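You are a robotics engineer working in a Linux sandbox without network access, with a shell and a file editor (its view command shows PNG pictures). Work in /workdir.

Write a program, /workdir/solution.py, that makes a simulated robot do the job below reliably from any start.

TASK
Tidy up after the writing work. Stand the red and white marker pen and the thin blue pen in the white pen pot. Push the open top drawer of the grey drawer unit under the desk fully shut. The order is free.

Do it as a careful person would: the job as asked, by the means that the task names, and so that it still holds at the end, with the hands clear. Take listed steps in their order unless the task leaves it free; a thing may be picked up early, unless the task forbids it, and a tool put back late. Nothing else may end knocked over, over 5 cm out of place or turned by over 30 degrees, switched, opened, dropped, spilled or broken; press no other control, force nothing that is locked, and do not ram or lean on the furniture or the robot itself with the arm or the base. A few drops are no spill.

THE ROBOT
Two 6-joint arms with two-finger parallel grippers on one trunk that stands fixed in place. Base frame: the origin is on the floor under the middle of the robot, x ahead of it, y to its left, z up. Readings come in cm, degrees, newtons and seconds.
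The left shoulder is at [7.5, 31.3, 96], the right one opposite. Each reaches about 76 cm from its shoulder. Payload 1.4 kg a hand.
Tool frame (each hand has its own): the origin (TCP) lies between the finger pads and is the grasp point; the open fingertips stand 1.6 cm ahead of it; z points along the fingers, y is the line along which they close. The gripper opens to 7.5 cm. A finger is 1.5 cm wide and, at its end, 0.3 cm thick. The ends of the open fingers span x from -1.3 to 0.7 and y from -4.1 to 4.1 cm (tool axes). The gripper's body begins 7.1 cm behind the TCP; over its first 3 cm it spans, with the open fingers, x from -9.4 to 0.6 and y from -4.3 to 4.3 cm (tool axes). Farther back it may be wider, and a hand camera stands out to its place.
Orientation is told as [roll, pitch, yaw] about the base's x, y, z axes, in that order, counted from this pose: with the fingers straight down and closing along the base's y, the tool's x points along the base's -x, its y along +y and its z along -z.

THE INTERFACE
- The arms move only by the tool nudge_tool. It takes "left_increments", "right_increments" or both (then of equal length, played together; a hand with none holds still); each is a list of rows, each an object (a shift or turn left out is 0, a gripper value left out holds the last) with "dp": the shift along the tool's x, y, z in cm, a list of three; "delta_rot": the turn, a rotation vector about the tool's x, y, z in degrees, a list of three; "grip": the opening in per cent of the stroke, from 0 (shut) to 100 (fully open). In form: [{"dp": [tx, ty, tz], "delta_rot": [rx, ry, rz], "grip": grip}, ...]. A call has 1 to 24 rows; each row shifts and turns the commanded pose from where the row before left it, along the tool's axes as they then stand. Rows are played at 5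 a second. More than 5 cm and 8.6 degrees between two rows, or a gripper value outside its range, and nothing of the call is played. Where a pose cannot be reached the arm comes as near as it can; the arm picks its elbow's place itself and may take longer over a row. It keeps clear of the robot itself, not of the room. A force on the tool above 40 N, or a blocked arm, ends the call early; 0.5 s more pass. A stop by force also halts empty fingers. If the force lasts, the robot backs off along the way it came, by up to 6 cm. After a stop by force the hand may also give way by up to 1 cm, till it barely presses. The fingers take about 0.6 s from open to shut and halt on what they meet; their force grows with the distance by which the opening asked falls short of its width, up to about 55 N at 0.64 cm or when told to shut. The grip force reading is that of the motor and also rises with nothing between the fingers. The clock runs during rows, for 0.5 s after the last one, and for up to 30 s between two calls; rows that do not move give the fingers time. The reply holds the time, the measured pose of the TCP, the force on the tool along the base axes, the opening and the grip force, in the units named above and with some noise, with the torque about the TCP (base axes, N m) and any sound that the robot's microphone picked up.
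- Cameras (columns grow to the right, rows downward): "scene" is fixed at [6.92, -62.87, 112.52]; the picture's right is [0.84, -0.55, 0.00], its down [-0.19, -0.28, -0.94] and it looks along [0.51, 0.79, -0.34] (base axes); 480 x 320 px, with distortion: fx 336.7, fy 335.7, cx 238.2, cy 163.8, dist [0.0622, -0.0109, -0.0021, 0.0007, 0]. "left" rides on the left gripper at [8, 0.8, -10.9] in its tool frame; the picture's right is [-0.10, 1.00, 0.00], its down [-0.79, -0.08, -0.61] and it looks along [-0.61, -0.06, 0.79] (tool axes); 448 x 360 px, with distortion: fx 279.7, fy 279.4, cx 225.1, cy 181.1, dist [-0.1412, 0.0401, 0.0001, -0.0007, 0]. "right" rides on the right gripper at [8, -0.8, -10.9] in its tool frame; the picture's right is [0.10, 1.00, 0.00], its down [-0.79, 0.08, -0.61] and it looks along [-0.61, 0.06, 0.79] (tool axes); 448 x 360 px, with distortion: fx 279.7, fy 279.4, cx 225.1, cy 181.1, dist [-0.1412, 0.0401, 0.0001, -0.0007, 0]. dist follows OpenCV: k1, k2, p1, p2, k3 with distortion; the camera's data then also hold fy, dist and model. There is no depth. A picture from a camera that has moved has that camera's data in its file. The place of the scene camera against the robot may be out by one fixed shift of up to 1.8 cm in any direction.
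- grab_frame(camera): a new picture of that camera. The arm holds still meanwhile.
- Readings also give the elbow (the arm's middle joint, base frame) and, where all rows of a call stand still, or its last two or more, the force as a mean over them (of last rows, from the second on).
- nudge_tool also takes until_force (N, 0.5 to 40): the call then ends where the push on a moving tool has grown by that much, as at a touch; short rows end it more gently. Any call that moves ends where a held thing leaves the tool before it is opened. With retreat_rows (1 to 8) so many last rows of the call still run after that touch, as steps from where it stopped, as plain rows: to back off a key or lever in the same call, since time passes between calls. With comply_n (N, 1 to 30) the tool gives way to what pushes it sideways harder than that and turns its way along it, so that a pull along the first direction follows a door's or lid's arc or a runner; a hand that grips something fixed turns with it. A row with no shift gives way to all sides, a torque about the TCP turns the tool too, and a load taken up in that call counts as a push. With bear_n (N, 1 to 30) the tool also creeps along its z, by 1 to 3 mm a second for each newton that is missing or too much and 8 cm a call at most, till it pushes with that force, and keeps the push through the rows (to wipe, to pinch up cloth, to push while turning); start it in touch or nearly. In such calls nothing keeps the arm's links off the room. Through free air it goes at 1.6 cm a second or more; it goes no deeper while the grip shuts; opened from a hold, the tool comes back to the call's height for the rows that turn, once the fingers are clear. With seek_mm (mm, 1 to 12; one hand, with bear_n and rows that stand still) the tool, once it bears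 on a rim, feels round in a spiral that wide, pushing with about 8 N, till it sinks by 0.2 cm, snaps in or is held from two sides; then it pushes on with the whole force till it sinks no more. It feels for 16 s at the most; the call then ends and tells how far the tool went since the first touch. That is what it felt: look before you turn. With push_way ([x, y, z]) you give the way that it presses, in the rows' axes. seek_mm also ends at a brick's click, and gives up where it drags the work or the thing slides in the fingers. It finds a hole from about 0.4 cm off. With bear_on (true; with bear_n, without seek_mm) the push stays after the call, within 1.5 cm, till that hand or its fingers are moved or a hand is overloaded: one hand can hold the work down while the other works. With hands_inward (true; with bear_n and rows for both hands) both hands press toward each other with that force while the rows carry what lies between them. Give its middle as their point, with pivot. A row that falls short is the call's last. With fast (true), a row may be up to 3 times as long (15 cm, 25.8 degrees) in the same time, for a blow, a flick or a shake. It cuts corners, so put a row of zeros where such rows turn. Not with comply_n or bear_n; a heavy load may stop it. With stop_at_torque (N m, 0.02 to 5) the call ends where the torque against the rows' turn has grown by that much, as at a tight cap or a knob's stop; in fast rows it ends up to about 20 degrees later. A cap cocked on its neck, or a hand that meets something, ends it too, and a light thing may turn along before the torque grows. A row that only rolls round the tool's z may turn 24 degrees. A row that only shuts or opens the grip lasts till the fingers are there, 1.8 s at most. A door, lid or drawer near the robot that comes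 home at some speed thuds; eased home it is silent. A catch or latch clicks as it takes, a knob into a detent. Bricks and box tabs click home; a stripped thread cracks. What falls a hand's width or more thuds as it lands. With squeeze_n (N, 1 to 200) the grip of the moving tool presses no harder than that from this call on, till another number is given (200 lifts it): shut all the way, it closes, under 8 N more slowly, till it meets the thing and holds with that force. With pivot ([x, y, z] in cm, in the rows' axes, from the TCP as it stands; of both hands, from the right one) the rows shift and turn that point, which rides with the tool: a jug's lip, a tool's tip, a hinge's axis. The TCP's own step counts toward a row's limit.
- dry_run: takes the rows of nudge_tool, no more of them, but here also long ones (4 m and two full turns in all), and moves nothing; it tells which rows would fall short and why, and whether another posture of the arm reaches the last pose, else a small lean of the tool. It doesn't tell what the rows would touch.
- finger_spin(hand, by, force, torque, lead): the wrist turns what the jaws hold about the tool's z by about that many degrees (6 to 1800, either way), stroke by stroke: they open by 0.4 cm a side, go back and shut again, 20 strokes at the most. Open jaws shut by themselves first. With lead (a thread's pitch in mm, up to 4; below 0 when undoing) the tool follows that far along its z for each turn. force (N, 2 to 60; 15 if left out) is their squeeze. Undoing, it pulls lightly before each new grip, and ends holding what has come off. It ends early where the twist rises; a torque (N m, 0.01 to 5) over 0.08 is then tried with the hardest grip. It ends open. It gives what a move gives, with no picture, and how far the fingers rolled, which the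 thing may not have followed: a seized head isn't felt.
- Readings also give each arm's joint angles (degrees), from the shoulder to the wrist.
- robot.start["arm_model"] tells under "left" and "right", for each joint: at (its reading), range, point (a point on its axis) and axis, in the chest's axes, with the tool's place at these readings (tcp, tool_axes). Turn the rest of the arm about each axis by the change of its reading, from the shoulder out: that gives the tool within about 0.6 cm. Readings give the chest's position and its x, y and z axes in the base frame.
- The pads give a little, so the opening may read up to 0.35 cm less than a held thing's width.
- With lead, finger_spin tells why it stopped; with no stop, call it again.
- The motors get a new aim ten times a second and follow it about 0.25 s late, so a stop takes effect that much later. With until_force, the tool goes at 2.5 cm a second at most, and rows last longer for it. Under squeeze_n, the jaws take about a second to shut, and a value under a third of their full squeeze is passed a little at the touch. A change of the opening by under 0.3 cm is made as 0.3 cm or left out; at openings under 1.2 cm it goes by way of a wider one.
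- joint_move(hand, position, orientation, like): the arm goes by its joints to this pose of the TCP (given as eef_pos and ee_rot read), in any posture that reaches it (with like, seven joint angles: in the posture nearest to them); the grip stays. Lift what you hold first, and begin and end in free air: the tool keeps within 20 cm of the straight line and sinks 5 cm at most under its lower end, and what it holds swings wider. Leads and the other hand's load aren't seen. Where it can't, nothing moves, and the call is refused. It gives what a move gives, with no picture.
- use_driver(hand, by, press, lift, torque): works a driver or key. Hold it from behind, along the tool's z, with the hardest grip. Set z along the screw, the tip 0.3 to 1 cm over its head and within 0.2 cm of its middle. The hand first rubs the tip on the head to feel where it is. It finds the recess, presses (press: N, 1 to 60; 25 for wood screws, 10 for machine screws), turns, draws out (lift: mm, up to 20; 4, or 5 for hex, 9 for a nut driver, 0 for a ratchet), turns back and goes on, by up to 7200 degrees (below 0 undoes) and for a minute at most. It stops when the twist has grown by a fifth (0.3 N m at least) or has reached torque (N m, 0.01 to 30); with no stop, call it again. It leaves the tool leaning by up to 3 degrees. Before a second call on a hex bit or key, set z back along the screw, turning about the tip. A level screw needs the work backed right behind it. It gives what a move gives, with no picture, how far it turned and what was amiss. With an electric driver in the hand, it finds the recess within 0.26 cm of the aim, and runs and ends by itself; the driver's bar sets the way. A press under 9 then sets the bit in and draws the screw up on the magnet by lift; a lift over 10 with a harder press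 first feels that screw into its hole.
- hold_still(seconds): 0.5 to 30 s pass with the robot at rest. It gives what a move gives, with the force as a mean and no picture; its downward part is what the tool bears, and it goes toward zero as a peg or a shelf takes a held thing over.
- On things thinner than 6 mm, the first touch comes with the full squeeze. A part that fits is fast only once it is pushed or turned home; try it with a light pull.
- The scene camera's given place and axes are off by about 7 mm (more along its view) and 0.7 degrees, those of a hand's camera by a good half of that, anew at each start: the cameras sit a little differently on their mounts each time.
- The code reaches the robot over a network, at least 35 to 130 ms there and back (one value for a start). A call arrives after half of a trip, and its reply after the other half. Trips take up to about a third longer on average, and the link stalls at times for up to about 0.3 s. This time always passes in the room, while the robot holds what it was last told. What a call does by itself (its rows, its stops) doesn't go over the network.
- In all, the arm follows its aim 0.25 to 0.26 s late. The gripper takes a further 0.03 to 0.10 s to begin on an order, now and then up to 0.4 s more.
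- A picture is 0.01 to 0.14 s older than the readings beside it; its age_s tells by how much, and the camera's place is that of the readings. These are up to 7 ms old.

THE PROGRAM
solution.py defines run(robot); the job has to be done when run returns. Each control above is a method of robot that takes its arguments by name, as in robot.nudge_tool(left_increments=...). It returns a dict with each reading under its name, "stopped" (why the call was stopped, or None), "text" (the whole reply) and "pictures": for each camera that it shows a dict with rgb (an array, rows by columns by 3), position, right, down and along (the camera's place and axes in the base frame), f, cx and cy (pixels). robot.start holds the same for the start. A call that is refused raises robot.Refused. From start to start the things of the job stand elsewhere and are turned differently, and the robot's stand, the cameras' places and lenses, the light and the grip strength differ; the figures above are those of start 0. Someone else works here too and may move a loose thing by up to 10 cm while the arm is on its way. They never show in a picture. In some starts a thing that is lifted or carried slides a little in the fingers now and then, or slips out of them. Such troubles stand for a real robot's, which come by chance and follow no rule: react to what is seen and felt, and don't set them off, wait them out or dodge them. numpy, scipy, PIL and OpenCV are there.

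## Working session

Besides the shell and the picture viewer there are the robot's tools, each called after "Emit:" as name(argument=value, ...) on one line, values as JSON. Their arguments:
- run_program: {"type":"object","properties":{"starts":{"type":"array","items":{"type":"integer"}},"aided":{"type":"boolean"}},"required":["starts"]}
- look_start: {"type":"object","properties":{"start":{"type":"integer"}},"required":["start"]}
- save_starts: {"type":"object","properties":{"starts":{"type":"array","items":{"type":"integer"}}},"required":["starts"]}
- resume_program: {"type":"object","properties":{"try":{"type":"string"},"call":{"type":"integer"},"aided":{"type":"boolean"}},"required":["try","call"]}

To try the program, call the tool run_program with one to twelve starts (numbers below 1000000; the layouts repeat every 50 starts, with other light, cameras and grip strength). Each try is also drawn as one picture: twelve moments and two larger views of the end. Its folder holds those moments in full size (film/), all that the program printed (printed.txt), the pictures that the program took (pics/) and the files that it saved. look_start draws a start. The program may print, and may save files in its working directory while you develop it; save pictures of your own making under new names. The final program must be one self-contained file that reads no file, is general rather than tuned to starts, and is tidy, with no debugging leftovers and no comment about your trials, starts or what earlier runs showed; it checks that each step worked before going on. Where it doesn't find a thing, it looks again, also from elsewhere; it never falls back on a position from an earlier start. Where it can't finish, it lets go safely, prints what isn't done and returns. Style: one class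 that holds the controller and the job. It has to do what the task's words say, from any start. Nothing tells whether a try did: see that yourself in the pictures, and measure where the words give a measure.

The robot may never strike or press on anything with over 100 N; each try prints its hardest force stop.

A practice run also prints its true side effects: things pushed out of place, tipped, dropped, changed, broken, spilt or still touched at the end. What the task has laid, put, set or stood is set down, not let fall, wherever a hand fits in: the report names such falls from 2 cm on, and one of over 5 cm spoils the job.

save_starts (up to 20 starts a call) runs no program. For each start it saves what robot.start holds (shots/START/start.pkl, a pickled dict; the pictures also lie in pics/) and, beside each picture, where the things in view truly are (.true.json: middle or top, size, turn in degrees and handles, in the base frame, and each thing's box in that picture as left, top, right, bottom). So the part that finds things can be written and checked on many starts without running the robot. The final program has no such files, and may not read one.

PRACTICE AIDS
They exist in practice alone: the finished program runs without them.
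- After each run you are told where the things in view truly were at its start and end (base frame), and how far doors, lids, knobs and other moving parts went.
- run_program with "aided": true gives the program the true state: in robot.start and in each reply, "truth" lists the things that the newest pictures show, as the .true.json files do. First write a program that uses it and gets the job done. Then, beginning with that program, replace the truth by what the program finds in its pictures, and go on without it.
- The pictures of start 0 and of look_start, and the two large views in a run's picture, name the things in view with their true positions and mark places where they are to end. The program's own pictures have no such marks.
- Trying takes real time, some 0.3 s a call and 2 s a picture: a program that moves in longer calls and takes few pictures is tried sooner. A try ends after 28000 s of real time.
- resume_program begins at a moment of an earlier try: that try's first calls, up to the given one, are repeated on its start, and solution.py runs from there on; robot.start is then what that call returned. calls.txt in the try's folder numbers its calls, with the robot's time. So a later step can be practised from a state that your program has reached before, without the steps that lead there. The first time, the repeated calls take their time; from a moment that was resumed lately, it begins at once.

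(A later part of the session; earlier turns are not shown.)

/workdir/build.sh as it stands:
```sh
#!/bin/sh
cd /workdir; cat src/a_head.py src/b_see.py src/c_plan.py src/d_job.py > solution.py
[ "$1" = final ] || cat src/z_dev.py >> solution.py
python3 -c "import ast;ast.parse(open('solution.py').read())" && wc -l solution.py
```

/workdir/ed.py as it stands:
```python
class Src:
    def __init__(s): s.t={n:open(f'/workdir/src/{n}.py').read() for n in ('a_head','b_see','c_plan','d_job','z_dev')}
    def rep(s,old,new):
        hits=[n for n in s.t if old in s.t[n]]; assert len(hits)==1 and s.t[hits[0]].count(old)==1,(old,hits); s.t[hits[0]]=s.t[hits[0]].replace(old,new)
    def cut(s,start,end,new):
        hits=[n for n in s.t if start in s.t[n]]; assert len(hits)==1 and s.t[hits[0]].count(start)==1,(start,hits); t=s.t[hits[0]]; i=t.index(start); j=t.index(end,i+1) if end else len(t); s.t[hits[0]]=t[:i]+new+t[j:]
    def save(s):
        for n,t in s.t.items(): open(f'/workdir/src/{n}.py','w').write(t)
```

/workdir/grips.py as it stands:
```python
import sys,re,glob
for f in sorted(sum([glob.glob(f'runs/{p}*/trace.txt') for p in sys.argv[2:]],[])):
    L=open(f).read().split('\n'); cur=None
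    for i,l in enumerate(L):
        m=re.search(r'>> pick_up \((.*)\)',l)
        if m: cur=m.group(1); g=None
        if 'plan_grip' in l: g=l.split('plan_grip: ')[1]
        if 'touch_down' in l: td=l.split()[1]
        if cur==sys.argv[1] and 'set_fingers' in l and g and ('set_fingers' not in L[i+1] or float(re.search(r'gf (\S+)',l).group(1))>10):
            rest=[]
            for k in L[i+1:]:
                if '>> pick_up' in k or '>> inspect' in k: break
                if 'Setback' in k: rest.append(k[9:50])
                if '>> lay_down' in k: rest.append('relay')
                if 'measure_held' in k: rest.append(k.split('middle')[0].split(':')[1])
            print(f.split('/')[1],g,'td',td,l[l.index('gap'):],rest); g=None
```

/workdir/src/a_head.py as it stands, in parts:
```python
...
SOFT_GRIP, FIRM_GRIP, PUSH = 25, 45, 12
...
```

View /workdir/runs/015_start9/film.png

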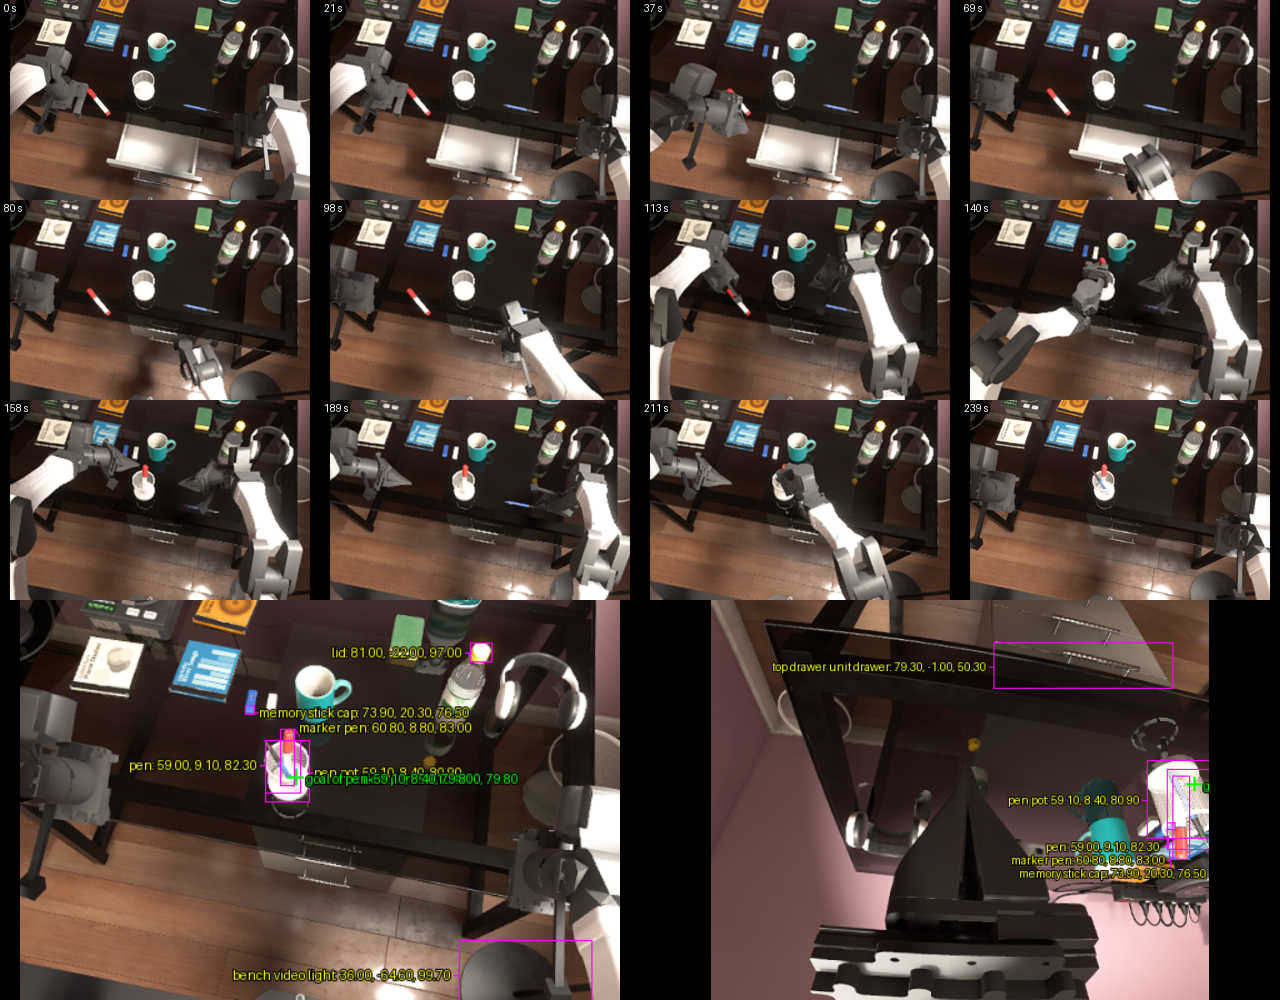

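```bash
cd /workdir; grep -B14 -A6 "no clear way" runs/015_start8/trace.txt | cut -c1-220; echo; grep -B16 -A28 "missed" runs/015_start10/trace.txt | grep -v "look #" | cut -c1-200; python3 grips.py "blue pen" 015; python3 grips.py marker 015; grep -h "send" runs/015_start[579]/trace.txt | cut -c1-190
```

```text
   look #22 right
   track_pot: [62.5 20.2 75.9] TRUE [62.1, 20.7, 80.9] 106.0
   find_lying: blue pen 1 {place=[ 52.8 -14.   75.9 107.4] fit=0.97 worst=0.72 seen=1.00}
   track_lying: [ 52.8 -14.   75.9 107.4] TRUE [53.1, -13.8, 76.5] 107.0
   settle: trim [ 0.3  3.4 -4.   3.3 -0.4 -0.4] tcp [50.6 -8.5 79.3] off [-0.6  0.5 -1.1] F [1.0, -0.8, 0.6] gap 3.82 gf 0.0
   look #23 left
       {place=[ 52.9 -14.2  75.9 106.8] fit=0.88 worst=0.70 seen=1.00}
   still_lies: True [ 52.8 -14.   75.9 107.4] TRUE [53.1, -13.8, 76.5] 107.0
   touch_down: 0.14 tcp [50.6 -8.6 77.8] off [-0.6  0.5  0.4] F [-0.7, 0.1, 6.3] gap 3.78 gf 0.1
   set_fingers: tcp [50.9 -8.6 77.8] off [-0.3  0.4  0.4] F [-1.4, 0.9, 5.3] gap 2.16 gf 0.0
   set_fingers: tcp [51.2 -8.7 77.8] off [-0.   0.3  0.4] F [-5.8, 5.0, 4.7] gap 0.79 gf 35.9
   set_fingers: tcp [51.2 -8.7 77.8] off [-0.   0.3  0.4] F [-4.3, 3.0, 5.2] gap 0.79 gf 41.5
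[192] >> stand_in_pot ()
   insertion cost 1.0 short 0.0 up [ 3.5  6.  56.6] joints [-25.3  54.   40.6  68.4  45.8 111.3]
Setback: the left arm finds no clear way.
   send left 13 rows {} -> a pose was out of reach tcp [49.6 -7.6 85.8] off [0. 0. 0.] F [6.8, -4.9, -0.2] gap 0.79 gf 41.8 joints [-37.4  64.5  35.6  55.2 -19.4  29.8]
[205] >> stand_in_pot ()
   insertion cost 1.0 short 0.0 up [ 3.5  6.  56.6] joints [-25.3  54.   40.6  68.4  45.8 111.3]
   anchor: left set() tcp [49.6 -7.5 85.8] off [-0.   0.1 -0. ] F [2.8, -2.5, -1.2] gap 0.79 gf 41.1
   settle: trim [0. 0. 0. 0. 0. 0.] tcp [ 61.5  20.1 100.9] off [-0.1 -0.   0.3] F [-10.2, 7.6, -3.5] gap 0.79 gf 41.8
   look #24 right

   find_standing: marker {place=[-0.1  1.  -0.2 -3.3 -1. ] fit=0.49 worst=0.55 seen=0.86} TRUE [55.3, -2.0, 82.9] 88.0
[195] >> pick_up (blue pen)
   plan_grip: (right,[ -1.   1. -10.   4.   0.],0.16)
   track_pot: [56.7 -0.9 76. ] TRUE [55.6, -0.5, 80.9] -3.0
   find_lying: blue pen 1 {place=[ 54.4 -24.5  76.  236.3] fit=0.97 worst=0.72 seen=1.00}
   track_lying: [ 54.4 -24.5  76.  236.3] TRUE [53.8, -23.6, 76.5] -123.0
   settle: trim [ 0.1  0.3  0.8 -0.3 -0.2  0. ] tcp [ 56.3 -21.2  80.2] off [-0.1 -0.1 -0.3] F [3.8, 1.3, 0.3] gap 3.81 gf 0.0
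       {place=[ 54.  -25.5  76.  237.1] fit=0.29 worst=0.31 seen=1.00}
   still_lies: True [ 54.4 -24.5  76.  236.3] TRUE [50.5, -28.9, 76.5] -123.0
   touch_down: -0.08 tcp [ 56.4 -21.2  77.7] off [-0.   0.1  0.4] F [-0.8, -0.6, 4.6] gap 3.81 gf 0.1
   set_fingers: tcp [ 56.  -21.1  77.6] off [-0.5  0.2  0.3] F [3.1, 1.0, 4.8] gap 2.01 gf 0.0
   set_fingers: tcp [ 56.1 -21.   77.6] off [-0.4  0.2  0.3] F [-5.3, -0.8, 1.5] gap 0.0 gf 23.7
   set_fingers: tcp [ 56.2 -21.   77.6] off [-0.3  0.3  0.4] F [1.1, -0.4, 0.1] gap 0.8 gf 0.1
Setback: the fingers missed the blue pen.
[221] >> search ()
   find_lying: blue pen 5 {place=[ 51.5 -30.2  76.  234.5] fit=0.80 worst=0.55 seen=1.00}
[247] >> pick_up (blue pen)
   plan_grip: (right,[ 1.  1. 20.  0. 10.],1.18)
   track_pot: [56.6 -1.  76. ] TRUE [55.6, -0.5, 80.9] -3.0
   find_lying: blue pen 1 {place=[ 51.1 -30.2  76.  237.7] fit=0.77 worst=0.70 seen=1.00}
   track_lying: [ 51.1 -30.2  76.  237.6] TRUE [50.5, -28.9, 76.5] -123.0
   settle: trim [-0.2  0.7  0.   0.   0.4 -0.1] tcp [ 48.7 -34.2  80.4] off [-0.1 -0.1 -0.1] F [-1.1, 1.0, 1.8] gap 4.1 gf 0.1
       {place=[ 51.3 -29.9  76.  234.5] fit=0.42 worst=0.57 seen=0.70}
   still_lies: True [ 51.1 -30.2  76.  237.6] TRUE [50.5, -28.9, 76.5] -123.0
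   touch_down: -0.29 tcp [ 48.8 -34.1  77.6] off [ 0.1 -0.   0.4] F [0.4, -0.8, 2.7] gap 4.1 gf 0.1
   set_fingers: tcp [ 48.5 -34.   77.5] off [-0.2  0.1  0.4] F [-2.3, 1.0, 4.1] gap 1.96 gf 0.5
   set_fingers: tcp [ 48.5 -34.   77.5] off [-0.2  0.1  0.4] F [1.8, -0.9, 3.5] gap 0.82 gf 21.9
   set_fingers: tcp [ 48.5 -34.   77.5] off [-0.2  0.1  0.4] F [0.8, -2.2, 3.6] gap 0.82 gf 21.8
[273] >> stand_in_pot ()
   insertion cost 1.5 short 0.0 up [ 0.  0. 57.] joints [ 42.   43.4  62.5  22.  -56.1  32.8]
   settle: trim [-0.2  0.3  1.3 -1.  -0.3 -0.2] tcp [57.2 -0.6 99.8] off [-0.1 -0.  -0.1] F [2.4, 2.6, 1.8] gap 0.82 gf 21.9
   track_pot: [56.8 -0.9 76. ] TRUE [55.6, -0.5, 80.9] -3.0
       {place=[ 0.6 -0.   0.8] fit=0.68 worst=0.68 seen=1.00}
015_start10 (right,[ -1.   1. -10.   4.   0.],0.16) td -0.08 gap 0.0 gf 23.7 ['the fingers missed the blue pen.']
015_start10 (right,[ 1.  1. 20.  0. 10.],1.18) td -0.29 gap 0.82 gf 21.9 [' True dtip [0.6 0.  0.1] swing 1 ']
015_start11 (left,[-1. -1. 40. -4.  0.],1.16) td 0.47 gap 0.88 gf 33.6 [' True dtip [0.5 0.  0. ] swing 1 ']
015_start12 (left,[ 1. -1. 25.  0.  0.],0.16) td -0.16 gap 0.8 gf 38.5 [' True dtip [-0.4  0.  -0.3] swing -2 ']
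015_start5 (left,[ 1. -1. 35.  4.  0.],1.12) td -0.06 gap 0.8 gf 22.7 [' True dtip [1.1 0.  1. ] swing 5 ']
015_start6 (right,[ 1.  1. 30. -4. 10.],1.52) td -0.48 gap 0.78 gf 35.5 [' True dtip [ 0.4  0.  -0.3] swing 1 ']
015_start7 (right,[-1. -1. 25.  0.  0.],0.16) td -0.19 gap 0.99 gf 30.2 [' True dtip [ 0.3  0.  -0. ] swing 0 ']
015_start8 (left,[ 1. -1. 35.  0.  0.],0.64) td 0.14 gap 0.79 gf 35.9 ['the left arm finds no clear way.', ' True dtip [ 0.2  0.  -0.3] swing -0 ']
015_start9 (right,[ 1.  1. 20.  0.  0.],0.04) td -0.24 gap 0.81 gf 32.6 [' True dtip [0.2 0.  0.1] swing 0 ']
015_start10 (right,[-1. -1. 45.  0.  0.],1.47) td 0.07 gap 1.58 gf 23.6 [' True dtip [-0.1  0.  -0.1] swing -1 ']
015_start11 (left,[  1.   1. -10.   0.   0.],0.00) td 0.11 gap 1.84 gf 20.8 [' True dtip [-0.5  0.  -0.1] swing 1 ']
015_start12 (left,[-1. -1. 25.  0.  0.],0.16) td -0.34 gap 1.6 gf 21.6 [' True dtip [-0.1  0.   0.9] swing 2 ']
015_start5 (left,[  1.   1. -10.   0.   0.],0.00) td -0.20 gap 1.71 gf 20.8 [' True dtip [-0.1  0.   0.3] swing -0 ']
015_start6 (left,[  1.   1. -10.   0.   0.],0.00) td -0.10 gap 1.94 gf 26.1 [' True dtip [-0.   0.   0.2] swing 0 ']
015_start7 (left,[-1. -1. 35.  0.  0.],0.64) td -0.10 gap 1.58 gf 22.2 [' True dtip [0.1 0.  0.2] swing -1 ']
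015_start8 (left,[ -1.   1. -10.   0.   0.],0.00) td -0.13 gap 1.62 gf 24.9 [' True dtip [-0.5  0.   0. ] swing 2 ']
015_start9 (left,[  1.   1. -10.   0.   0.],0.00) td -0.16 gap 1.95 gf 21.7 [' True dtip [-0.1  0.   0.1] swing 1 ']
   send right 59 rows {'until_force': 17} -> None tcp [ 54.3 -15.8  51.6] off [-1.5 -0.1 -1.2] F [-3.8, -0.1, 5.4] gap 0.0 gf 44.4 joints [ 21.1 106.3  83.2 -68.3   0.8 -99.1]
   send right 57 rows {'until_force': 12} -> stopped in row 6 (right hand): the force on the tool changed by as muc tcp [ 57.5 -15.7  51.8] off [0. 0. 0.] F [-0.2, 0.3, -1.2] gap 0.0 gf 44.2
   send right 34 rows {'until_force': 12} -> stopped in row 7 (right hand): the force on the tool changed by as muc tcp [ 57.5 -15.7  51.8] off [0. 0. 0.] F [-0.8, 0.0, 0.6] gap 0.0 gf 43.9 
   send right 34 rows {'until_force': 18} -> stopped in row 8 (right hand): the force on the tool changed by as muc tcp [ 57.5 -15.7  51.8] off [0. 0. 0.] F [-0.5, -0.4, 1.4] gap 0.0 gf 44.4
   send right 51 rows {'until_force': 17} -> None tcp [ 54.6 -16.3  50.5] off [-2.1 -0.5 -2. ] F [-4.2, -0.1, 3.0] gap 0.0 gf 44.8 joints [ 19.7 109.6  79.1 -68.3 -26.3 101.4]
   send right 56 rows {'until_force': 12} -> stopped in row 16 (right hand): the force on the tool changed by as mu tcp [ 56.9 -15.9  51. ] off [0. 0. 0.] F [-0.5, 0.3, -0.7] gap 0.0 gf 45.5
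   send right 46 rows {'until_force': 12} -> stopped in row 6 (right hand): the force on the tool changed by as muc tcp [ 57.  -15.9  51. ] off [0. 0. 0.] F [-1.3, 1.1, 3.0] gap 0.0 gf 45.5 
   send right 45 rows {'until_force': 18} -> stopped in row 10 (right hand): the force on the tool changed by as mu tcp [ 57.  -15.9  50.9] off [0. 0. 0.] F [-0.7, -1.4, -0.4] gap 0.0 gf 44.
   send right 70 rows {'until_force': 17} -> None tcp [ 55.4 -14.8  52.7] off [-0.9 -0.4 -0.9] F [-5.6, -1.6, 6.1] gap 0.0 gf 44.1 joints [ 25.5 108.9  77.  -69.6 -11.2 -94.8]
   send right 55 rows {'until_force': 12} -> stopped in row 17 (right hand): the force on the tool changed by as mu tcp [ 57.4 -14.4  53.2] off [0. 0. 0.] F [-0.5, 0.3, 0.2] gap 0.0 gf 44.9 
   send right 44 rows {'until_force': 12} -> stopped in row 6 (right hand): the force on the tool changed by as muc tcp [ 57.4 -14.5  53.1] off [0. 0. 0.] F [-1.9, 0.4, -0.2] gap 0.0 gf 44.2
   send right 44 rows {'until_force': 18} -> stopped in row 6 (right hand): the force on the tool changed by as muc tcp [ 57.4 -14.5  53.2] off [0. 0. 0.] F [-0.3, 0.1, 0.0] gap 0.0 gf 44.4 
```

```bash
cd /workdir; python3 - <<'EOF'
from ed import Src
S=Src()
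S.rep('near.fit > 0.28 and','near.fit > 0.34 and')
S.rep('SOFT_GRIP, FIRM_GRIP, PUSH = 25, 45, 12','SOFT_GRIP, FIRM_GRIP, PUSH = 22, 55, 12')
S.save()
EOF
./build.sh; sed -i 's/if cur==sys.argv\[1\] and .*$/if cur==sys.argv[1] and "set_fingers" in l and g and ("set_fingers" not in L[i+1]):/' grips.py
```

```text
1530 solution.py
```

Emit:
run_program(starts=[13,14,15,16,17,18,19,20,21,22,23,24], aided=true)

```text
start 13: the program ran to its end; ended at 259 s after 120 calls; force stops 0; side effects: none; picture: runs/016_start13/film.png
truly, at the start (base frame, cm): marker pen middle [60.3, 7.4, 76.9], turned -95.0 degrees; pen pot middle [48.9, 7.1, 80.9], turned 24.0 degrees; pen middle [51.2, -5.6, 76.5], turned 133.0 degrees; top drawer unit drawer middle [51.3, -1.0, 50.3], slid to 28.0 (shut 0.0, open 45.5); bench video light middle [36.0, -64.6, 99.7], turned -36.0 degrees; memory stick cap middle [73.9, 20.3, 76.5], turned -85.0 degrees; memory stick cap middle [73.9, 15.8, 76.5], turned -85.0 degrees; memory stick middle [76.2, 20.5, 76.5], turned -85.0 degrees; memory stick middle [76.2, 16.0, 76.5], turned -85.0 degrees; water bottle middle [81.0, -22.0, 86.6], turned -90.0 degrees; cd case middle [82.0, 32.0, 76.5], turned -91.0 degrees; cd case lid middle [82.7, 32.0, 76.9], turned to -0.0 degrees (shut 0.0, open 175.0)
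truly, at the end (base frame, cm): marker pen middle [50.7, 7.2, 83.0], turned 167.0 degrees; pen pot middle [48.9, 7.1, 80.9], turned 24.0 degrees; pen middle [48.1, 6.7, 83.5], turned -148.0 degrees; top drawer unit drawer middle [79.3, -1.0, 50.3], slid to -0.0 (shut 0.0, open 45.5); bench video light middle [36.0, -64.6, 99.7], turned -36.0 degrees; memory stick cap middle [73.9, 20.3, 76.5], turned -85.0 degrees; lid middle [81.0, -22.0, 97.0], turned -90.0 degrees
truly, parts that move: top drawer unit drawer slides from 0 (shut) to 455 (open) mm: 280 at the start, -0 to 280 on the way, -0 at the end; cd case lid turns from 0 (shut) to 175 (open) degrees: -0 at the start, -0 to -0 on the way, -0 at the end; cd stop button slides from 0 (shut) to 2 (open) mm: -0 at the start, -0 to -0 on the way, -0 at the end
Done: both pens stand in the pot, the drawer is shut.

start 14: the program ran to its end; ended at 254 s after 121 calls; force stops 0; side effects: none; picture: runs/016_start14/film.png
truly, at the start (base frame, cm): marker pen middle [48.3, 26.2, 76.9], turned -125.0 degrees; pen pot middle [48.4, 8.9, 80.9], turned -81.0 degrees; pen middle [54.7, -13.1, 76.5], turned -42.0 degrees; top drawer unit drawer middle [51.3, -6.0, 50.3], slid to 28.0 (shut 0.0, open 45.5); memory stick cap middle [73.9, 15.3, 76.5], turned -85.0 degrees; memory stick cap middle [73.9, 10.8, 76.5], turned -85.0 degrees; bench video light middle [36.0, -69.6, 99.7], turned -36.0 degrees; memory stick middle [76.2, 15.5, 76.5], turned -85.0 degrees; water bottle middle [81.0, -27.0, 86.6], turned -90.0 degrees; lid middle [81.0, -27.0, 97.0], turned -90.0 degrees; memory stick middle [76.2, 11.0, 76.5], turned -85.0 degrees; cd case middle [82.0, 27.0, 76.5], turned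 -91.0 degrees; cd case middle [78.5, 48.0, 76.5], turned -87.0 degrees; cd case lid middle [82.7, 27.0, 76.9], turned to -0.0 degrees (shut 0.0, open 175.0); cd case lid middle [79.2, 48.0, 76.9], turned to -0.0 degrees (shut 0.0, open 175.0)
truly, at the end (base frame, cm): marker pen middle [50.0, 9.4, 83.0], turned 174.0 degrees; pen pot middle [48.4, 8.9, 80.9], turned -81.0 degrees; pen middle [48.4, 9.7, 82.3], turned -142.0 degrees; top drawer unit drawer middle [79.3, -6.0, 50.3], slid to -0.0 (shut 0.0, open 45.5); lid middle [81.0, -27.0, 97.0], turned -90.0 degrees
truly, parts that move: top drawer unit drawer slides from 0 (shut) to 455 (open) mm: 280 at the start, -0 to 280 on the way, -0 at the end; cd case lid turns from 0 (shut) to 175 (open) degrees: -0 at the start, -0 to -0 on the way, -0 at the end; cd case lid turns from 0 (shut) to 175 (open) degrees: -0 at the start, -0 to -0 on the way, -0 at the end; middle drawer unit drawer slides from 0 (shut) to 455 (open) mm: 0 at the start, 0 to 0 on the way, 0 at the end; cd stop button slides from 0 (shut) to 2 (open) mm: -0 at the start, -0 to -0 on the way, -0 at the end; cd play button slides from 0 (shut) to 2 (open) mm: -0 at the start, -0 to -0 on the way, -0 at the end; cd case lid turns from 0 (shut) to 175 (open) degrees: -0 at the start, -0 to -0 on the way, -0 at the end
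Done: both pens stand in the pot, the drawer is shut.

start 15: the program ran to its end; ended at 331 s after 166 calls; force stops 0; side effects: none; picture: runs/016_start15/film.png
truly, at the start (base frame, cm): marker pen middle [63.7, 24.8, 76.9], turned -115.0 degrees; pen pot middle [69.2, 6.1, 80.9], turned 115.0 degrees; pen middle [66.9, -8.2, 76.5], turned 59.0 degrees; top drawer unit drawer middle [56.3, 4.0, 50.3], slid to 28.0 (shut 0.0, open 45.5); bench video light middle [41.0, -59.6, 99.7], turned -36.0 degrees; memory stick cap middle [78.9, 25.3, 76.5], turned -85.0 degrees; memory stick cap middle [78.9, 20.8, 76.5], turned -85.0 degrees; memory stick middle [81.2, 25.5, 76.5], turned -85.0 degrees; memory stick middle [81.2, 21.0, 76.5], turned -85.0 degrees
truly, at the end (base frame, cm): marker pen middle [69.2, 5.7, 83.2], turned -46.0 degrees; pen pot middle [69.2, 6.1, 80.9], turned 115.0 degrees; pen middle [68.1, 6.6, 82.4], turned 44.0 degrees; top drawer unit drawer middle [84.3, 4.0, 50.3], slid to -0.0 (shut 0.0, open 45.5); bench video light middle [41.0, -59.6, 99.7], turned -36.0 degrees
truly, parts that move: top drawer unit drawer slides from 0 (shut) to 455 (open) mm: 280 at the start, -0 to 280 on the way, -0 at the end; cd case lid turns from 0 (shut) to 175 (open) degrees: -0 at the start, -0 to -0 on the way, -0 at the end; cd case lid turns from 0 (shut) to 175 (open) degrees: -0 at the start, -0 to -0 on the way, -0 at the end; cd case lid turns from 0 (shut) to 175 (open) degrees: -0 at the start, -0 to -0 on the way, -0 at the end
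Setback: the blue pen did not go down into the pot.
Setback: the blue pen did not go down into the pot.
Done: both pens stand in the pot, the drawer is shut.

start 16: the program ran to its end; ended at 310 s after 150 calls; force stops 0; side effects: none; picture: runs/016_start16/film.png
truly, at the start (base frame, cm): marker pen middle [60.1, 31.2, 76.9], turned 148.0 degrees; pen pot middle [70.7, 5.3, 80.9], turned 16.0 degrees; pen middle [63.3, -6.0, 76.5], turned 20.0 degrees; top drawer unit drawer middle [56.3, -1.0, 50.3], slid to 28.0 (shut 0.0, open 45.5); bench video light middle [41.0, -64.6, 99.7], turned -36.0 degrees
truly, at the end (base frame, cm): marker pen middle [71.4, 4.7, 82.5], turned -178.0 degrees; pen pot middle [70.7, 5.3, 80.9], turned 16.0 degrees; pen middle [69.7, 5.3, 82.3], turned 64.0 degrees; top drawer unit drawer middle [84.3, -1.0, 50.3], slid to -0.0 (shut 0.0, open 45.5); bench video light middle [41.0, -64.6, 99.7], turned -36.0 degrees
truly, parts that move: top drawer unit drawer slides from 0 (shut) to 455 (open) mm: 280 at the start, -0 to 280 on the way, -0 at the end; cd case lid turns from 0 (shut) to 175 (open) degrees: -0 at the start, -0 to -0 on the way, -0 at the end; cd case lid turns from 0 (shut) to 175 (open) degrees: -0 at the start, -0 to -0 on the way, -0 at the end; cd case lid turns from 0 (shut) to 175 (open) degrees: -0 at the start, -0 to -0 on the way, -0 at the end; cd stop button slides from 0 (shut) to 2 (open) mm: -0 at the start, -0 to -0 on the way, -0 at the end
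Done: both pens stand in the pot, the drawer is shut.

start 17: the program ran to its end; ended at 277 s after 122 calls; force stops 0; side effects: none; picture: runs/016_start17/film.png
truly, at the start (base frame, cm): marker pen middle [63.7, 30.7, 76.9], turned -29.0 degrees; pen pot middle [59.2, 15.9, 80.9], turned -112.0 degrees; pen middle [59.3, 4.4, 76.5], turned 153.0 degrees; top drawer unit drawer middle [51.3, 4.0, 50.3], slid to 28.0 (shut 0.0, open 45.5); bench video light middle [36.0, -59.6, 99.7], turned -36.0 degrees; memory stick cap middle [73.9, 25.3, 76.5], turned -85.0 degrees; memory stick cap middle [73.9, 20.8, 76.5], turned -85.0 degrees; memory stick middle [76.2, 25.5, 76.5], turned -85.0 degrees; memory stick middle [76.2, 21.0, 76.5], turned -85.0 degrees; mug middle [78.0, 10.0, 80.7], turned -70.0 degrees; water bottle middle [81.0, -17.0, 86.6], turned -90.0 degrees; cd case middle [82.0, 37.0, 76.5], turned -91.0 degrees; lid middle [81.0, -17.0, 97.0], turned -90.0 degrees; cd case lid middle [82.7, 37.0, 76.9], turned to -0.0 degrees (shut 0.0, open 175.0)
truly, at the end (base frame, cm): marker pen middle [60.3, 16.7, 82.6], turned -87.0 degrees; pen pot middle [59.4, 15.9, 80.9], turned -112.0 degrees; pen middle [57.9, 14.2, 83.3], turned -125.0 degrees; top drawer unit drawer middle [79.3, 4.0, 50.3], slid to -0.0 (shut 0.0, open 45.5); bench video light middle [36.0, -59.6, 99.7], turned -36.0 degrees; memory stick cap middle [73.9, 25.3, 76.5], turned -85.0 degrees; memory stick cap middle [73.9, 20.8, 76.5], turned -85.0 degrees
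truly, parts that move: top drawer unit drawer slides from 0 (shut) to 455 (open) mm: 280 at the start, -0 to 280 on the way, -0 at the end; cd case lid turns from 0 (shut) to 175 (open) degrees: -0 at the start, -0 to -0 on the way, -0 at the end; cd case lid turns from 0 (shut) to 175 (open) degrees: -0 at the start, -0 to -0 on the way, -0 at the end; cd case lid turns from 0 (shut) to 175 (open) degrees: -0 at the start, -0 to -0 on the way, -0 at the end; cd stop button slides from 0 (shut) to 2 (open) mm: -0 at the start, -0 to -0 on the way, -0 at the end
Done: both pens stand in the pot, the drawer is shut.

start 18: the program ran to its end; ended at 402 s after 189 calls; force stops 0; side effects: pen pot tipped; pen pot was pushed out of place; picture: runs/016_start18/film.png
truly, at the start (base frame, cm): marker pen middle [56.6, 28.8, 76.9], turned -128.0 degrees; pen pot middle [65.5, 13.8, 80.9], turned -82.0 degrees; pen middle [60.9, 2.4, 76.5], turned -169.0 degrees; top drawer unit drawer middle [51.3, 4.0, 50.3], slid to 28.0 (shut 0.0, open 45.5); bench video light middle [36.0, -59.6, 99.7], turned -36.0 degrees; memory stick cap middle [73.9, 25.3, 76.5], turned -85.0 degrees; memory stick cap middle [73.9, 20.8, 76.5], turned -85.0 degrees; memory stick middle [76.2, 25.5, 76.5], turned -85.0 degrees; memory stick middle [76.2, 21.0, 76.5], turned -85.0 degrees; mug middle [78.0, 10.0, 80.7], turned -70.0 degrees; water bottle middle [81.0, -17.0, 86.6], turned -90.0 degrees; cd case middle [82.0, 37.0, 76.5], turned -91.0 degrees; lid middle [81.0, -17.0, 97.0], turned -90.0 degrees
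truly, at the end (base frame, cm): marker pen middle [64.0, 8.6, 77.1], turned -19.0 degrees; pen pot middle [66.3, 8.0, 79.9], turned -117.0 degrees; pen middle [63.1, 10.5, 76.9], turned 162.0 degrees; top drawer unit drawer middle [79.3, 4.0, 50.3], slid to -0.0 (shut 0.0, open 45.5); memory stick cap middle [73.9, 25.3, 76.5], turned -85.0 degrees; memory stick cap middle [73.9, 20.8, 76.5], turned -85.0 degrees
truly, parts that move: top drawer unit drawer slides from 0 (shut) to 455 (open) mm: 280 at the start, -0 to 280 on the way, -0 at the end; cd case lid turns from 0 (shut) to 175 (open) degrees: -0 at the start, -0 to -0 on the way, -0 at the end; cd case lid turns from 0 (shut) to 175 (open) degrees: -0 at the start, -0 to -0 on the way, -0 at the end; cd case lid turns from 0 (shut) to 175 (open) degrees: -0 at the start, -0 to -0 on the way, -0 at the end; cd stop button slides from 0 (shut) to 2 (open) mm: -0 at the start, -0 to -0 on the way, -0 at the end; cd case lid turns from 0 (shut) to 175 (open) degrees: -0 at the start, -0 to -0 on the way, -0 at the end
Setback: the marker is no longer between the fingers.
Setback: the marker did not go down into the pot.
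Setback: the blue pen did not go down into the pot.
Setback: the right arm was stopped: a pose was out of reach.
Setback: the right arm was stopped: a pose was out of reach.
Not done: the marker is not seen in the pot; the blue pen is not seen in the pot.

start 19: the program ran to its end; ended at 277 s after 125 calls; force stops 0; side effects: none; picture: runs/016_start19/film.png
truly, at the start (base frame, cm): marker pen middle [49.6, 27.2, 76.9], turned 1.0 degrees; pen pot middle [54.8, 2.6, 80.9], turned -18.0 degrees; pen middle [58.5, -11.8, 76.5], turned 33.0 degrees; top drawer unit drawer middle [51.3, -1.0, 50.3], slid to 28.0 (shut 0.0, open 45.5); bench video light middle [36.0, -64.6, 99.7], turned -36.0 degrees; memory stick cap middle [73.9, 20.3, 76.5], turned -85.0 degrees; memory stick cap middle [73.9, 15.8, 76.5], turned -85.0 degrees; memory stick middle [76.2, 20.5, 76.5], turned -85.0 degrees; memory stick middle [76.2, 16.0, 76.5], turned -85.0 degrees; water bottle middle [81.0, -22.0, 86.6], turned -90.0 degrees; lid middle [81.0, -22.0, 97.0], turned -90.0 degrees; cd case middle [82.0, 32.0, 76.5], turned -91.0 degrees; cd case lid middle [82.7, 32.0, 76.9], turned to -0.0 degrees (shut 0.0, open 175.0)
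truly, at the end (base frame, cm): marker pen middle [56.3, 3.1, 83.0], turned -3.0 degrees; pen pot middle [54.8, 2.6, 80.9], turned -18.0 degrees; pen middle [54.3, 2.6, 82.3], turned -40.0 degrees; top drawer unit drawer middle [79.3, -1.0, 50.3], slid to -0.0 (shut 0.0, open 45.5); memory stick cap middle [73.9, 20.3, 76.5], turned -85.0 degrees; lid middle [81.0, -22.0, 97.0], turned -90.0 degrees
truly, parts that move: top drawer unit drawer slides from 0 (shut) to 455 (open) mm: 280 at the start, -0 to 280 on the way, -0 at the end; cd case lid turns from 0 (shut) to 175 (open) degrees: -0 at the start, -0 to -0 on the way, -0 at the end; cd case lid turns from 0 (shut) to 175 (open) degrees: -0 at the start, -0 to -0 on the way, -0 at the end; cd case lid turns from 0 (shut) to 175 (open) degrees: -0 at the start, -0 to -0 on the way, -0 at the end; cd stop button slides from 0 (shut) to 2 (open) mm: -0 at the start, -0 to -0 on the way, -0 at the end
Done: both pens stand in the pot, the drawer is shut.

start 20: the program ran to its end; ended at 400 s after 193 calls; force stops 0; side effects: none; picture: runs/016_start20/film.png
truly, at the start (base frame, cm): marker pen middle [60.4, 32.2, 76.9], turned 19.0 degrees; pen pot middle [57.3, 8.1, 80.9], turned 66.0 degrees; pen middle [58.1, -5.4, 76.5], turned 54.0 degrees; top drawer unit drawer middle [51.3, 4.0, 50.3], slid to 28.0 (shut 0.0, open 45.5); bench video light middle [36.0, -59.6, 99.7], turned -36.0 degrees; water bottle middle [81.0, -17.0, 86.6], turned -90.0 degrees; lid middle [81.0, -17.0, 97.0], turned -90.0 degrees
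truly, at the end (base frame, cm): marker pen middle [55.4, 12.3, 83.1], turned 42.0 degrees; pen pot middle [55.7, 12.2, 80.9], turned 73.0 degrees; pen middle [54.8, 9.7, 83.4], turned 72.0 degrees; top drawer unit drawer middle [79.3, 4.0, 50.3], slid to -0.0 (shut 0.0, open 45.5); memory stick cap middle [73.9, 25.3, 76.5], turned -85.0 degrees; memory stick cap middle [73.9, 20.8, 76.5], turned -85.0 degrees
truly, parts that move: top drawer unit drawer slides from 0 (shut) to 455 (open) mm: 280 at the start, -0 to 280 on the way, -0 at the end; middle drawer unit drawer slides from 0 (shut) to 455 (open) mm: 0 at the start, 0 to 0 on the way, 0 at the end; cd case lid turns from 0 (shut) to 175 (open) degrees: -0 at the start, -0 to -0 on the way, -0 at the end; cd case lid turns from 0 (shut) to 175 (open) degrees: -0 at the start, -0 to -0 on the way, -0 at the end; cd stop button slides from 0 (shut) to 2 (open) mm: -0 at the start, -0 to -0 on the way, -0 at the end; cd case lid turns from 0 (shut) to 175 (open) degrees: -0 at the start, -0 to -0 on the way, -0 at the end
Done: both pens stand in the pot, the drawer is shut.

start 21: the program ran to its end; ended at 264 s after 119 calls; force stops 0; side effects: none; picture: runs/016_start21/film.png
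truly, at the start (base frame, cm): marker pen middle [50.9, 22.5, 76.9], turned -90.0 degrees; pen pot middle [60.7, 8.3, 80.9], turned -107.0 degrees; pen middle [52.6, -16.8, 76.5], turned 176.0 degrees; top drawer unit drawer middle [51.3, -1.0, 50.3], slid to 28.0 (shut 0.0, open 45.5); bench video light middle [36.0, -64.6, 99.7], turned -36.0 degrees; memory stick cap middle [73.9, 20.3, 76.5], turned -85.0 degrees; memory stick cap middle [73.9, 15.8, 76.5], turned -85.0 degrees; memory stick middle [76.2, 20.5, 76.5], turned -85.0 degrees; memory stick middle [76.2, 16.0, 76.5], turned -85.0 degrees; water bottle middle [81.0, -22.0, 86.6], turned -90.0 degrees; lid middle [81.0, -22.0, 97.0], turned -90.0 degrees; cd case middle [82.0, 32.0, 76.5], turned -91.0 degrees; cd case lid middle [82.7, 32.0, 76.9], turned to -0.0 degrees (shut 0.0, open 175.0)
truly, at the end (base frame, cm): marker pen middle [62.3, 9.0, 83.0], turned 172.0 degrees; pen pot middle [60.7, 8.3, 80.9], turned -107.0 degrees; pen middle [60.2, 8.7, 82.4], turned 125.0 degrees; top drawer unit drawer middle [79.3, -1.0, 50.3], slid to -0.0 (shut 0.0, open 45.5); memory stick cap middle [73.9, 20.3, 76.5], turned -85.0 degrees; lid middle [81.0, -22.0, 97.0], turned -90.0 degrees
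truly, parts that move: top drawer unit drawer slides from 0 (shut) to 455 (open) mm: 280 at the start, -0 to 280 on the way, -0 at the end; cd case lid turns from 0 (shut) to 175 (open) degrees: -0 at the start, -0 to -0 on the way, -0 at the end; middle drawer unit drawer slides from 0 (shut) to 455 (open) mm: 0 at the start, 0 to 0 on the way, 0 at the end; cd case lid turns from 0 (shut) to 175 (open) degrees: -0 at the start, -0 to -0 on the way, -0 at the end; cd case lid turns from 0 (shut) to 175 (open) degrees: -0 at the start, -0 to -0 on the way, -0 at the end; cd stop button slides from 0 (shut) to 2 (open) mm: -0 at the start, -0 to -0 on the way, -0 at the end
Done: both pens stand in the pot, the drawer is shut.

start 22: the program ran to its end; ended at 259 s after 118 calls; force stops 0; side effects: none; picture: runs/016_start22/film.png
truly, at the start (base frame, cm): marker pen middle [63.3, 23.7, 76.9], turned 110.0 degrees; pen pot middle [56.7, 7.2, 80.9], turned -131.0 degrees; pen middle [46.1, 4.2, 76.5], turned 85.0 degrees; top drawer unit drawer middle [51.3, 4.0, 50.3], slid to 28.0 (shut 0.0, open 45.5); bench video light middle [36.0, -59.6, 99.7], turned -36.0 degrees; memory stick cap middle [73.9, 25.3, 76.5], turned -85.0 degrees; memory stick cap middle [73.9, 20.8, 76.5], turned -85.0 degrees; memory stick middle [76.2, 25.5, 76.5], turned -85.0 degrees; memory stick middle [76.2, 21.0, 76.5], turned -85.0 degrees; mug middle [78.0, 10.0, 80.7], turned -70.0 degrees; water bottle middle [81.0, -17.0, 86.6], turned -90.0 degrees; cd case middle [82.0, 37.0, 76.5], turned -91.0 degrees; lid middle [81.0, -17.0, 97.0], turned -90.0 degrees
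truly, at the end (base frame, cm): marker pen middle [58.4, 7.4, 83.0], turned 5.0 degrees; pen pot middle [56.8, 7.2, 80.9], turned -131.0 degrees; pen middle [56.4, 8.0, 82.4], turned 66.0 degrees; top drawer unit drawer middle [79.3, 4.0, 50.3], slid to -0.0 (shut 0.0, open 45.5); bench video light middle [36.0, -59.6, 99.7], turned -36.0 degrees; memory stick cap middle [73.9, 25.3, 76.5], turned -85.0 degrees; memory stick cap middle [73.9, 20.8, 76.5], turned -85.0 degrees
truly, parts that move: top drawer unit drawer slides from 0 (shut) to 455 (open) mm: 280 at the start, -0 to 280 on the way, -0 at the end; cd case lid turns from 0 (shut) to 175 (open) degrees: -0 at the start, -0 to -0 on the way, -0 at the end; cd case lid turns from 0 (shut) to 175 (open) degrees: -0 at the start, -0 to -0 on the way, -0 at the end; cd stop button slides from 0 (shut) to 2 (open) mm: -0 at the start, -0 to -0 on the way, -0 at the end; cd case lid turns from 0 (shut) to 175 (open) degrees: -0 at the start, -0 to -0 on the way, -0 at the end
Done: both pens stand in the pot, the drawer is shut.

start 23: the program ran to its end; ended at 255 s after 111 calls; force stops 0; side effects: none; picture: runs/016_start23/film.png
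truly, at the start (base frame, cm): marker pen middle [56.2, 24.9, 76.9], turned 40.0 degrees; pen pot middle [52.2, 5.4, 80.9], turned -11.0 degrees; pen middle [60.9, -2.8, 76.5], turned -92.0 degrees; top drawer unit drawer middle [51.3, 4.0, 50.3], slid to 28.0 (shut 0.0, open 45.5); bench video light middle [36.0, -59.6, 99.7], turned -36.0 degrees; memory stick cap middle [73.9, 25.3, 76.5], turned -85.0 degrees; memory stick cap middle [73.9, 20.8, 76.5], turned -85.0 degrees; memory stick middle [76.2, 25.5, 76.5], turned -85.0 degrees; memory stick middle [76.2, 21.0, 76.5], turned -85.0 degrees; mug middle [78.0, 10.0, 80.7], turned -70.0 degrees; water bottle middle [81.0, -17.0, 86.6], turned -90.0 degrees; cd case middle [82.0, 37.0, 76.5], turned -91.0 degrees; lid middle [81.0, -17.0, 97.0], turned -90.0 degrees
truly, at the end (base frame, cm): marker pen middle [53.7, 5.6, 83.0], turned -5.0 degrees; pen pot middle [52.2, 5.4, 80.9], turned -11.0 degrees; pen middle [51.5, 5.4, 82.4], turned 138.0 degrees; top drawer unit drawer middle [79.3, 4.0, 50.3], slid to -0.0 (shut 0.0, open 45.5); bench video light middle [36.0, -59.6, 99.7], turned -36.0 degrees; memory stick cap middle [73.9, 25.3, 76.5], turned -85.0 degrees; memory stick cap middle [73.9, 20.8, 76.5], turned -85.0 degrees
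truly, parts that move: top drawer unit drawer slides from 0 (shut) to 455 (open) mm: 280 at the start, -0 to 280 on the way, -0 at the end; cd case lid turns from 0 (shut) to 175 (open) degrees: -0 at the start, -0 to -0 on the way, -0 at the end; cd case lid turns from 0 (shut) to 175 (open) degrees: -0 at the start, -0 to -0 on the way, -0 at the end; cd case lid turns from 0 (shut) to 175 (open) degrees: -0 at the start, -0 to -0 on the way, -0 at the end; cd stop button slides from 0 (shut) to 2 (open) mm: -0 at the start, -0 to -0 on the way, -0 at the end
Done: both pens stand in the pot, the drawer is shut.

start 24: the program ran to its end; ended at 275 s after 132 calls; force stops 0; side effects: none; picture: runs/016_start24/film.png
truly, at the start (base frame, cm): marker pen middle [67.8, 21.5, 76.9], turned 70.0 degrees; pen pot middle [51.5, 7.3, 80.9], turned 51.0 degrees; pen middle [62.0, -8.7, 76.5], turned 92.0 degrees; top drawer unit drawer middle [51.3, 4.0, 50.3], slid to 28.0 (shut 0.0, open 45.5); bench video light middle [36.0, -59.6, 99.7], turned -36.0 degrees; memory stick cap middle [73.9, 25.3, 76.5], turned -85.0 degrees; memory stick cap middle [73.9, 20.8, 76.5], turned -85.0 degrees; memory stick middle [76.2, 25.5, 76.5], turned -85.0 degrees; memory stick middle [76.2, 21.0, 76.5], turned -85.0 degrees; mug middle [78.0, 10.0, 80.7], turned -70.0 degrees; water bottle middle [81.0, -17.0, 86.6], turned -90.0 degrees; cd case middle [82.0, 37.0, 76.5], turned -91.0 degrees; lid middle [81.0, -17.0, 97.0], turned -90.0 degrees
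truly, at the end (base frame, cm): marker pen middle [53.1, 7.6, 82.9], turned -4.0 degrees; pen pot middle [51.5, 7.3, 80.9], turned 51.0 degrees; pen middle [49.4, 6.4, 83.2], turned 8.0 degrees; top drawer unit drawer middle [79.3, 4.0, 50.3], slid to -0.0 (shut 0.0, open 45.5); bench video light middle [36.0, -59.6, 99.7], turned -36.0 degrees; memory stick cap middle [73.9, 25.3, 76.5], turned -85.0 degrees; memory stick cap middle [73.9, 20.8, 76.5], turned -85.0 degrees
truly, parts that move: top drawer unit drawer slides from 0 (shut) to 455 (open) mm: 280 at the start, -0 to 280 on the way, -0 at the end; cd case lid turns from 0 (shut) to 175 (open) degrees: -0 at the start, -0 to -0 on the way, -0 at the end; cd stop button slides from 0 (shut) to 2 (open) mm: -0 at the start, -0 to -0 on the way, -0 at the end; cd case lid turns from 0 (shut) to 175 (open) degrees: -0 at the start, -0 to -0 on the way, -0 at the end; cd case lid turns from 0 (shut) to 175 (open) degrees: -0 at the start, -0 to -0 on the way, -0 at the end; cd case lid turns from 0 (shut) to 175 (open) degrees: -0 at the start, -0 to -0 on the way, -0 at the end
Setback: the marker is no longer between the fingers.
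Done: both pens stand in the pot, the drawer is shut.
```

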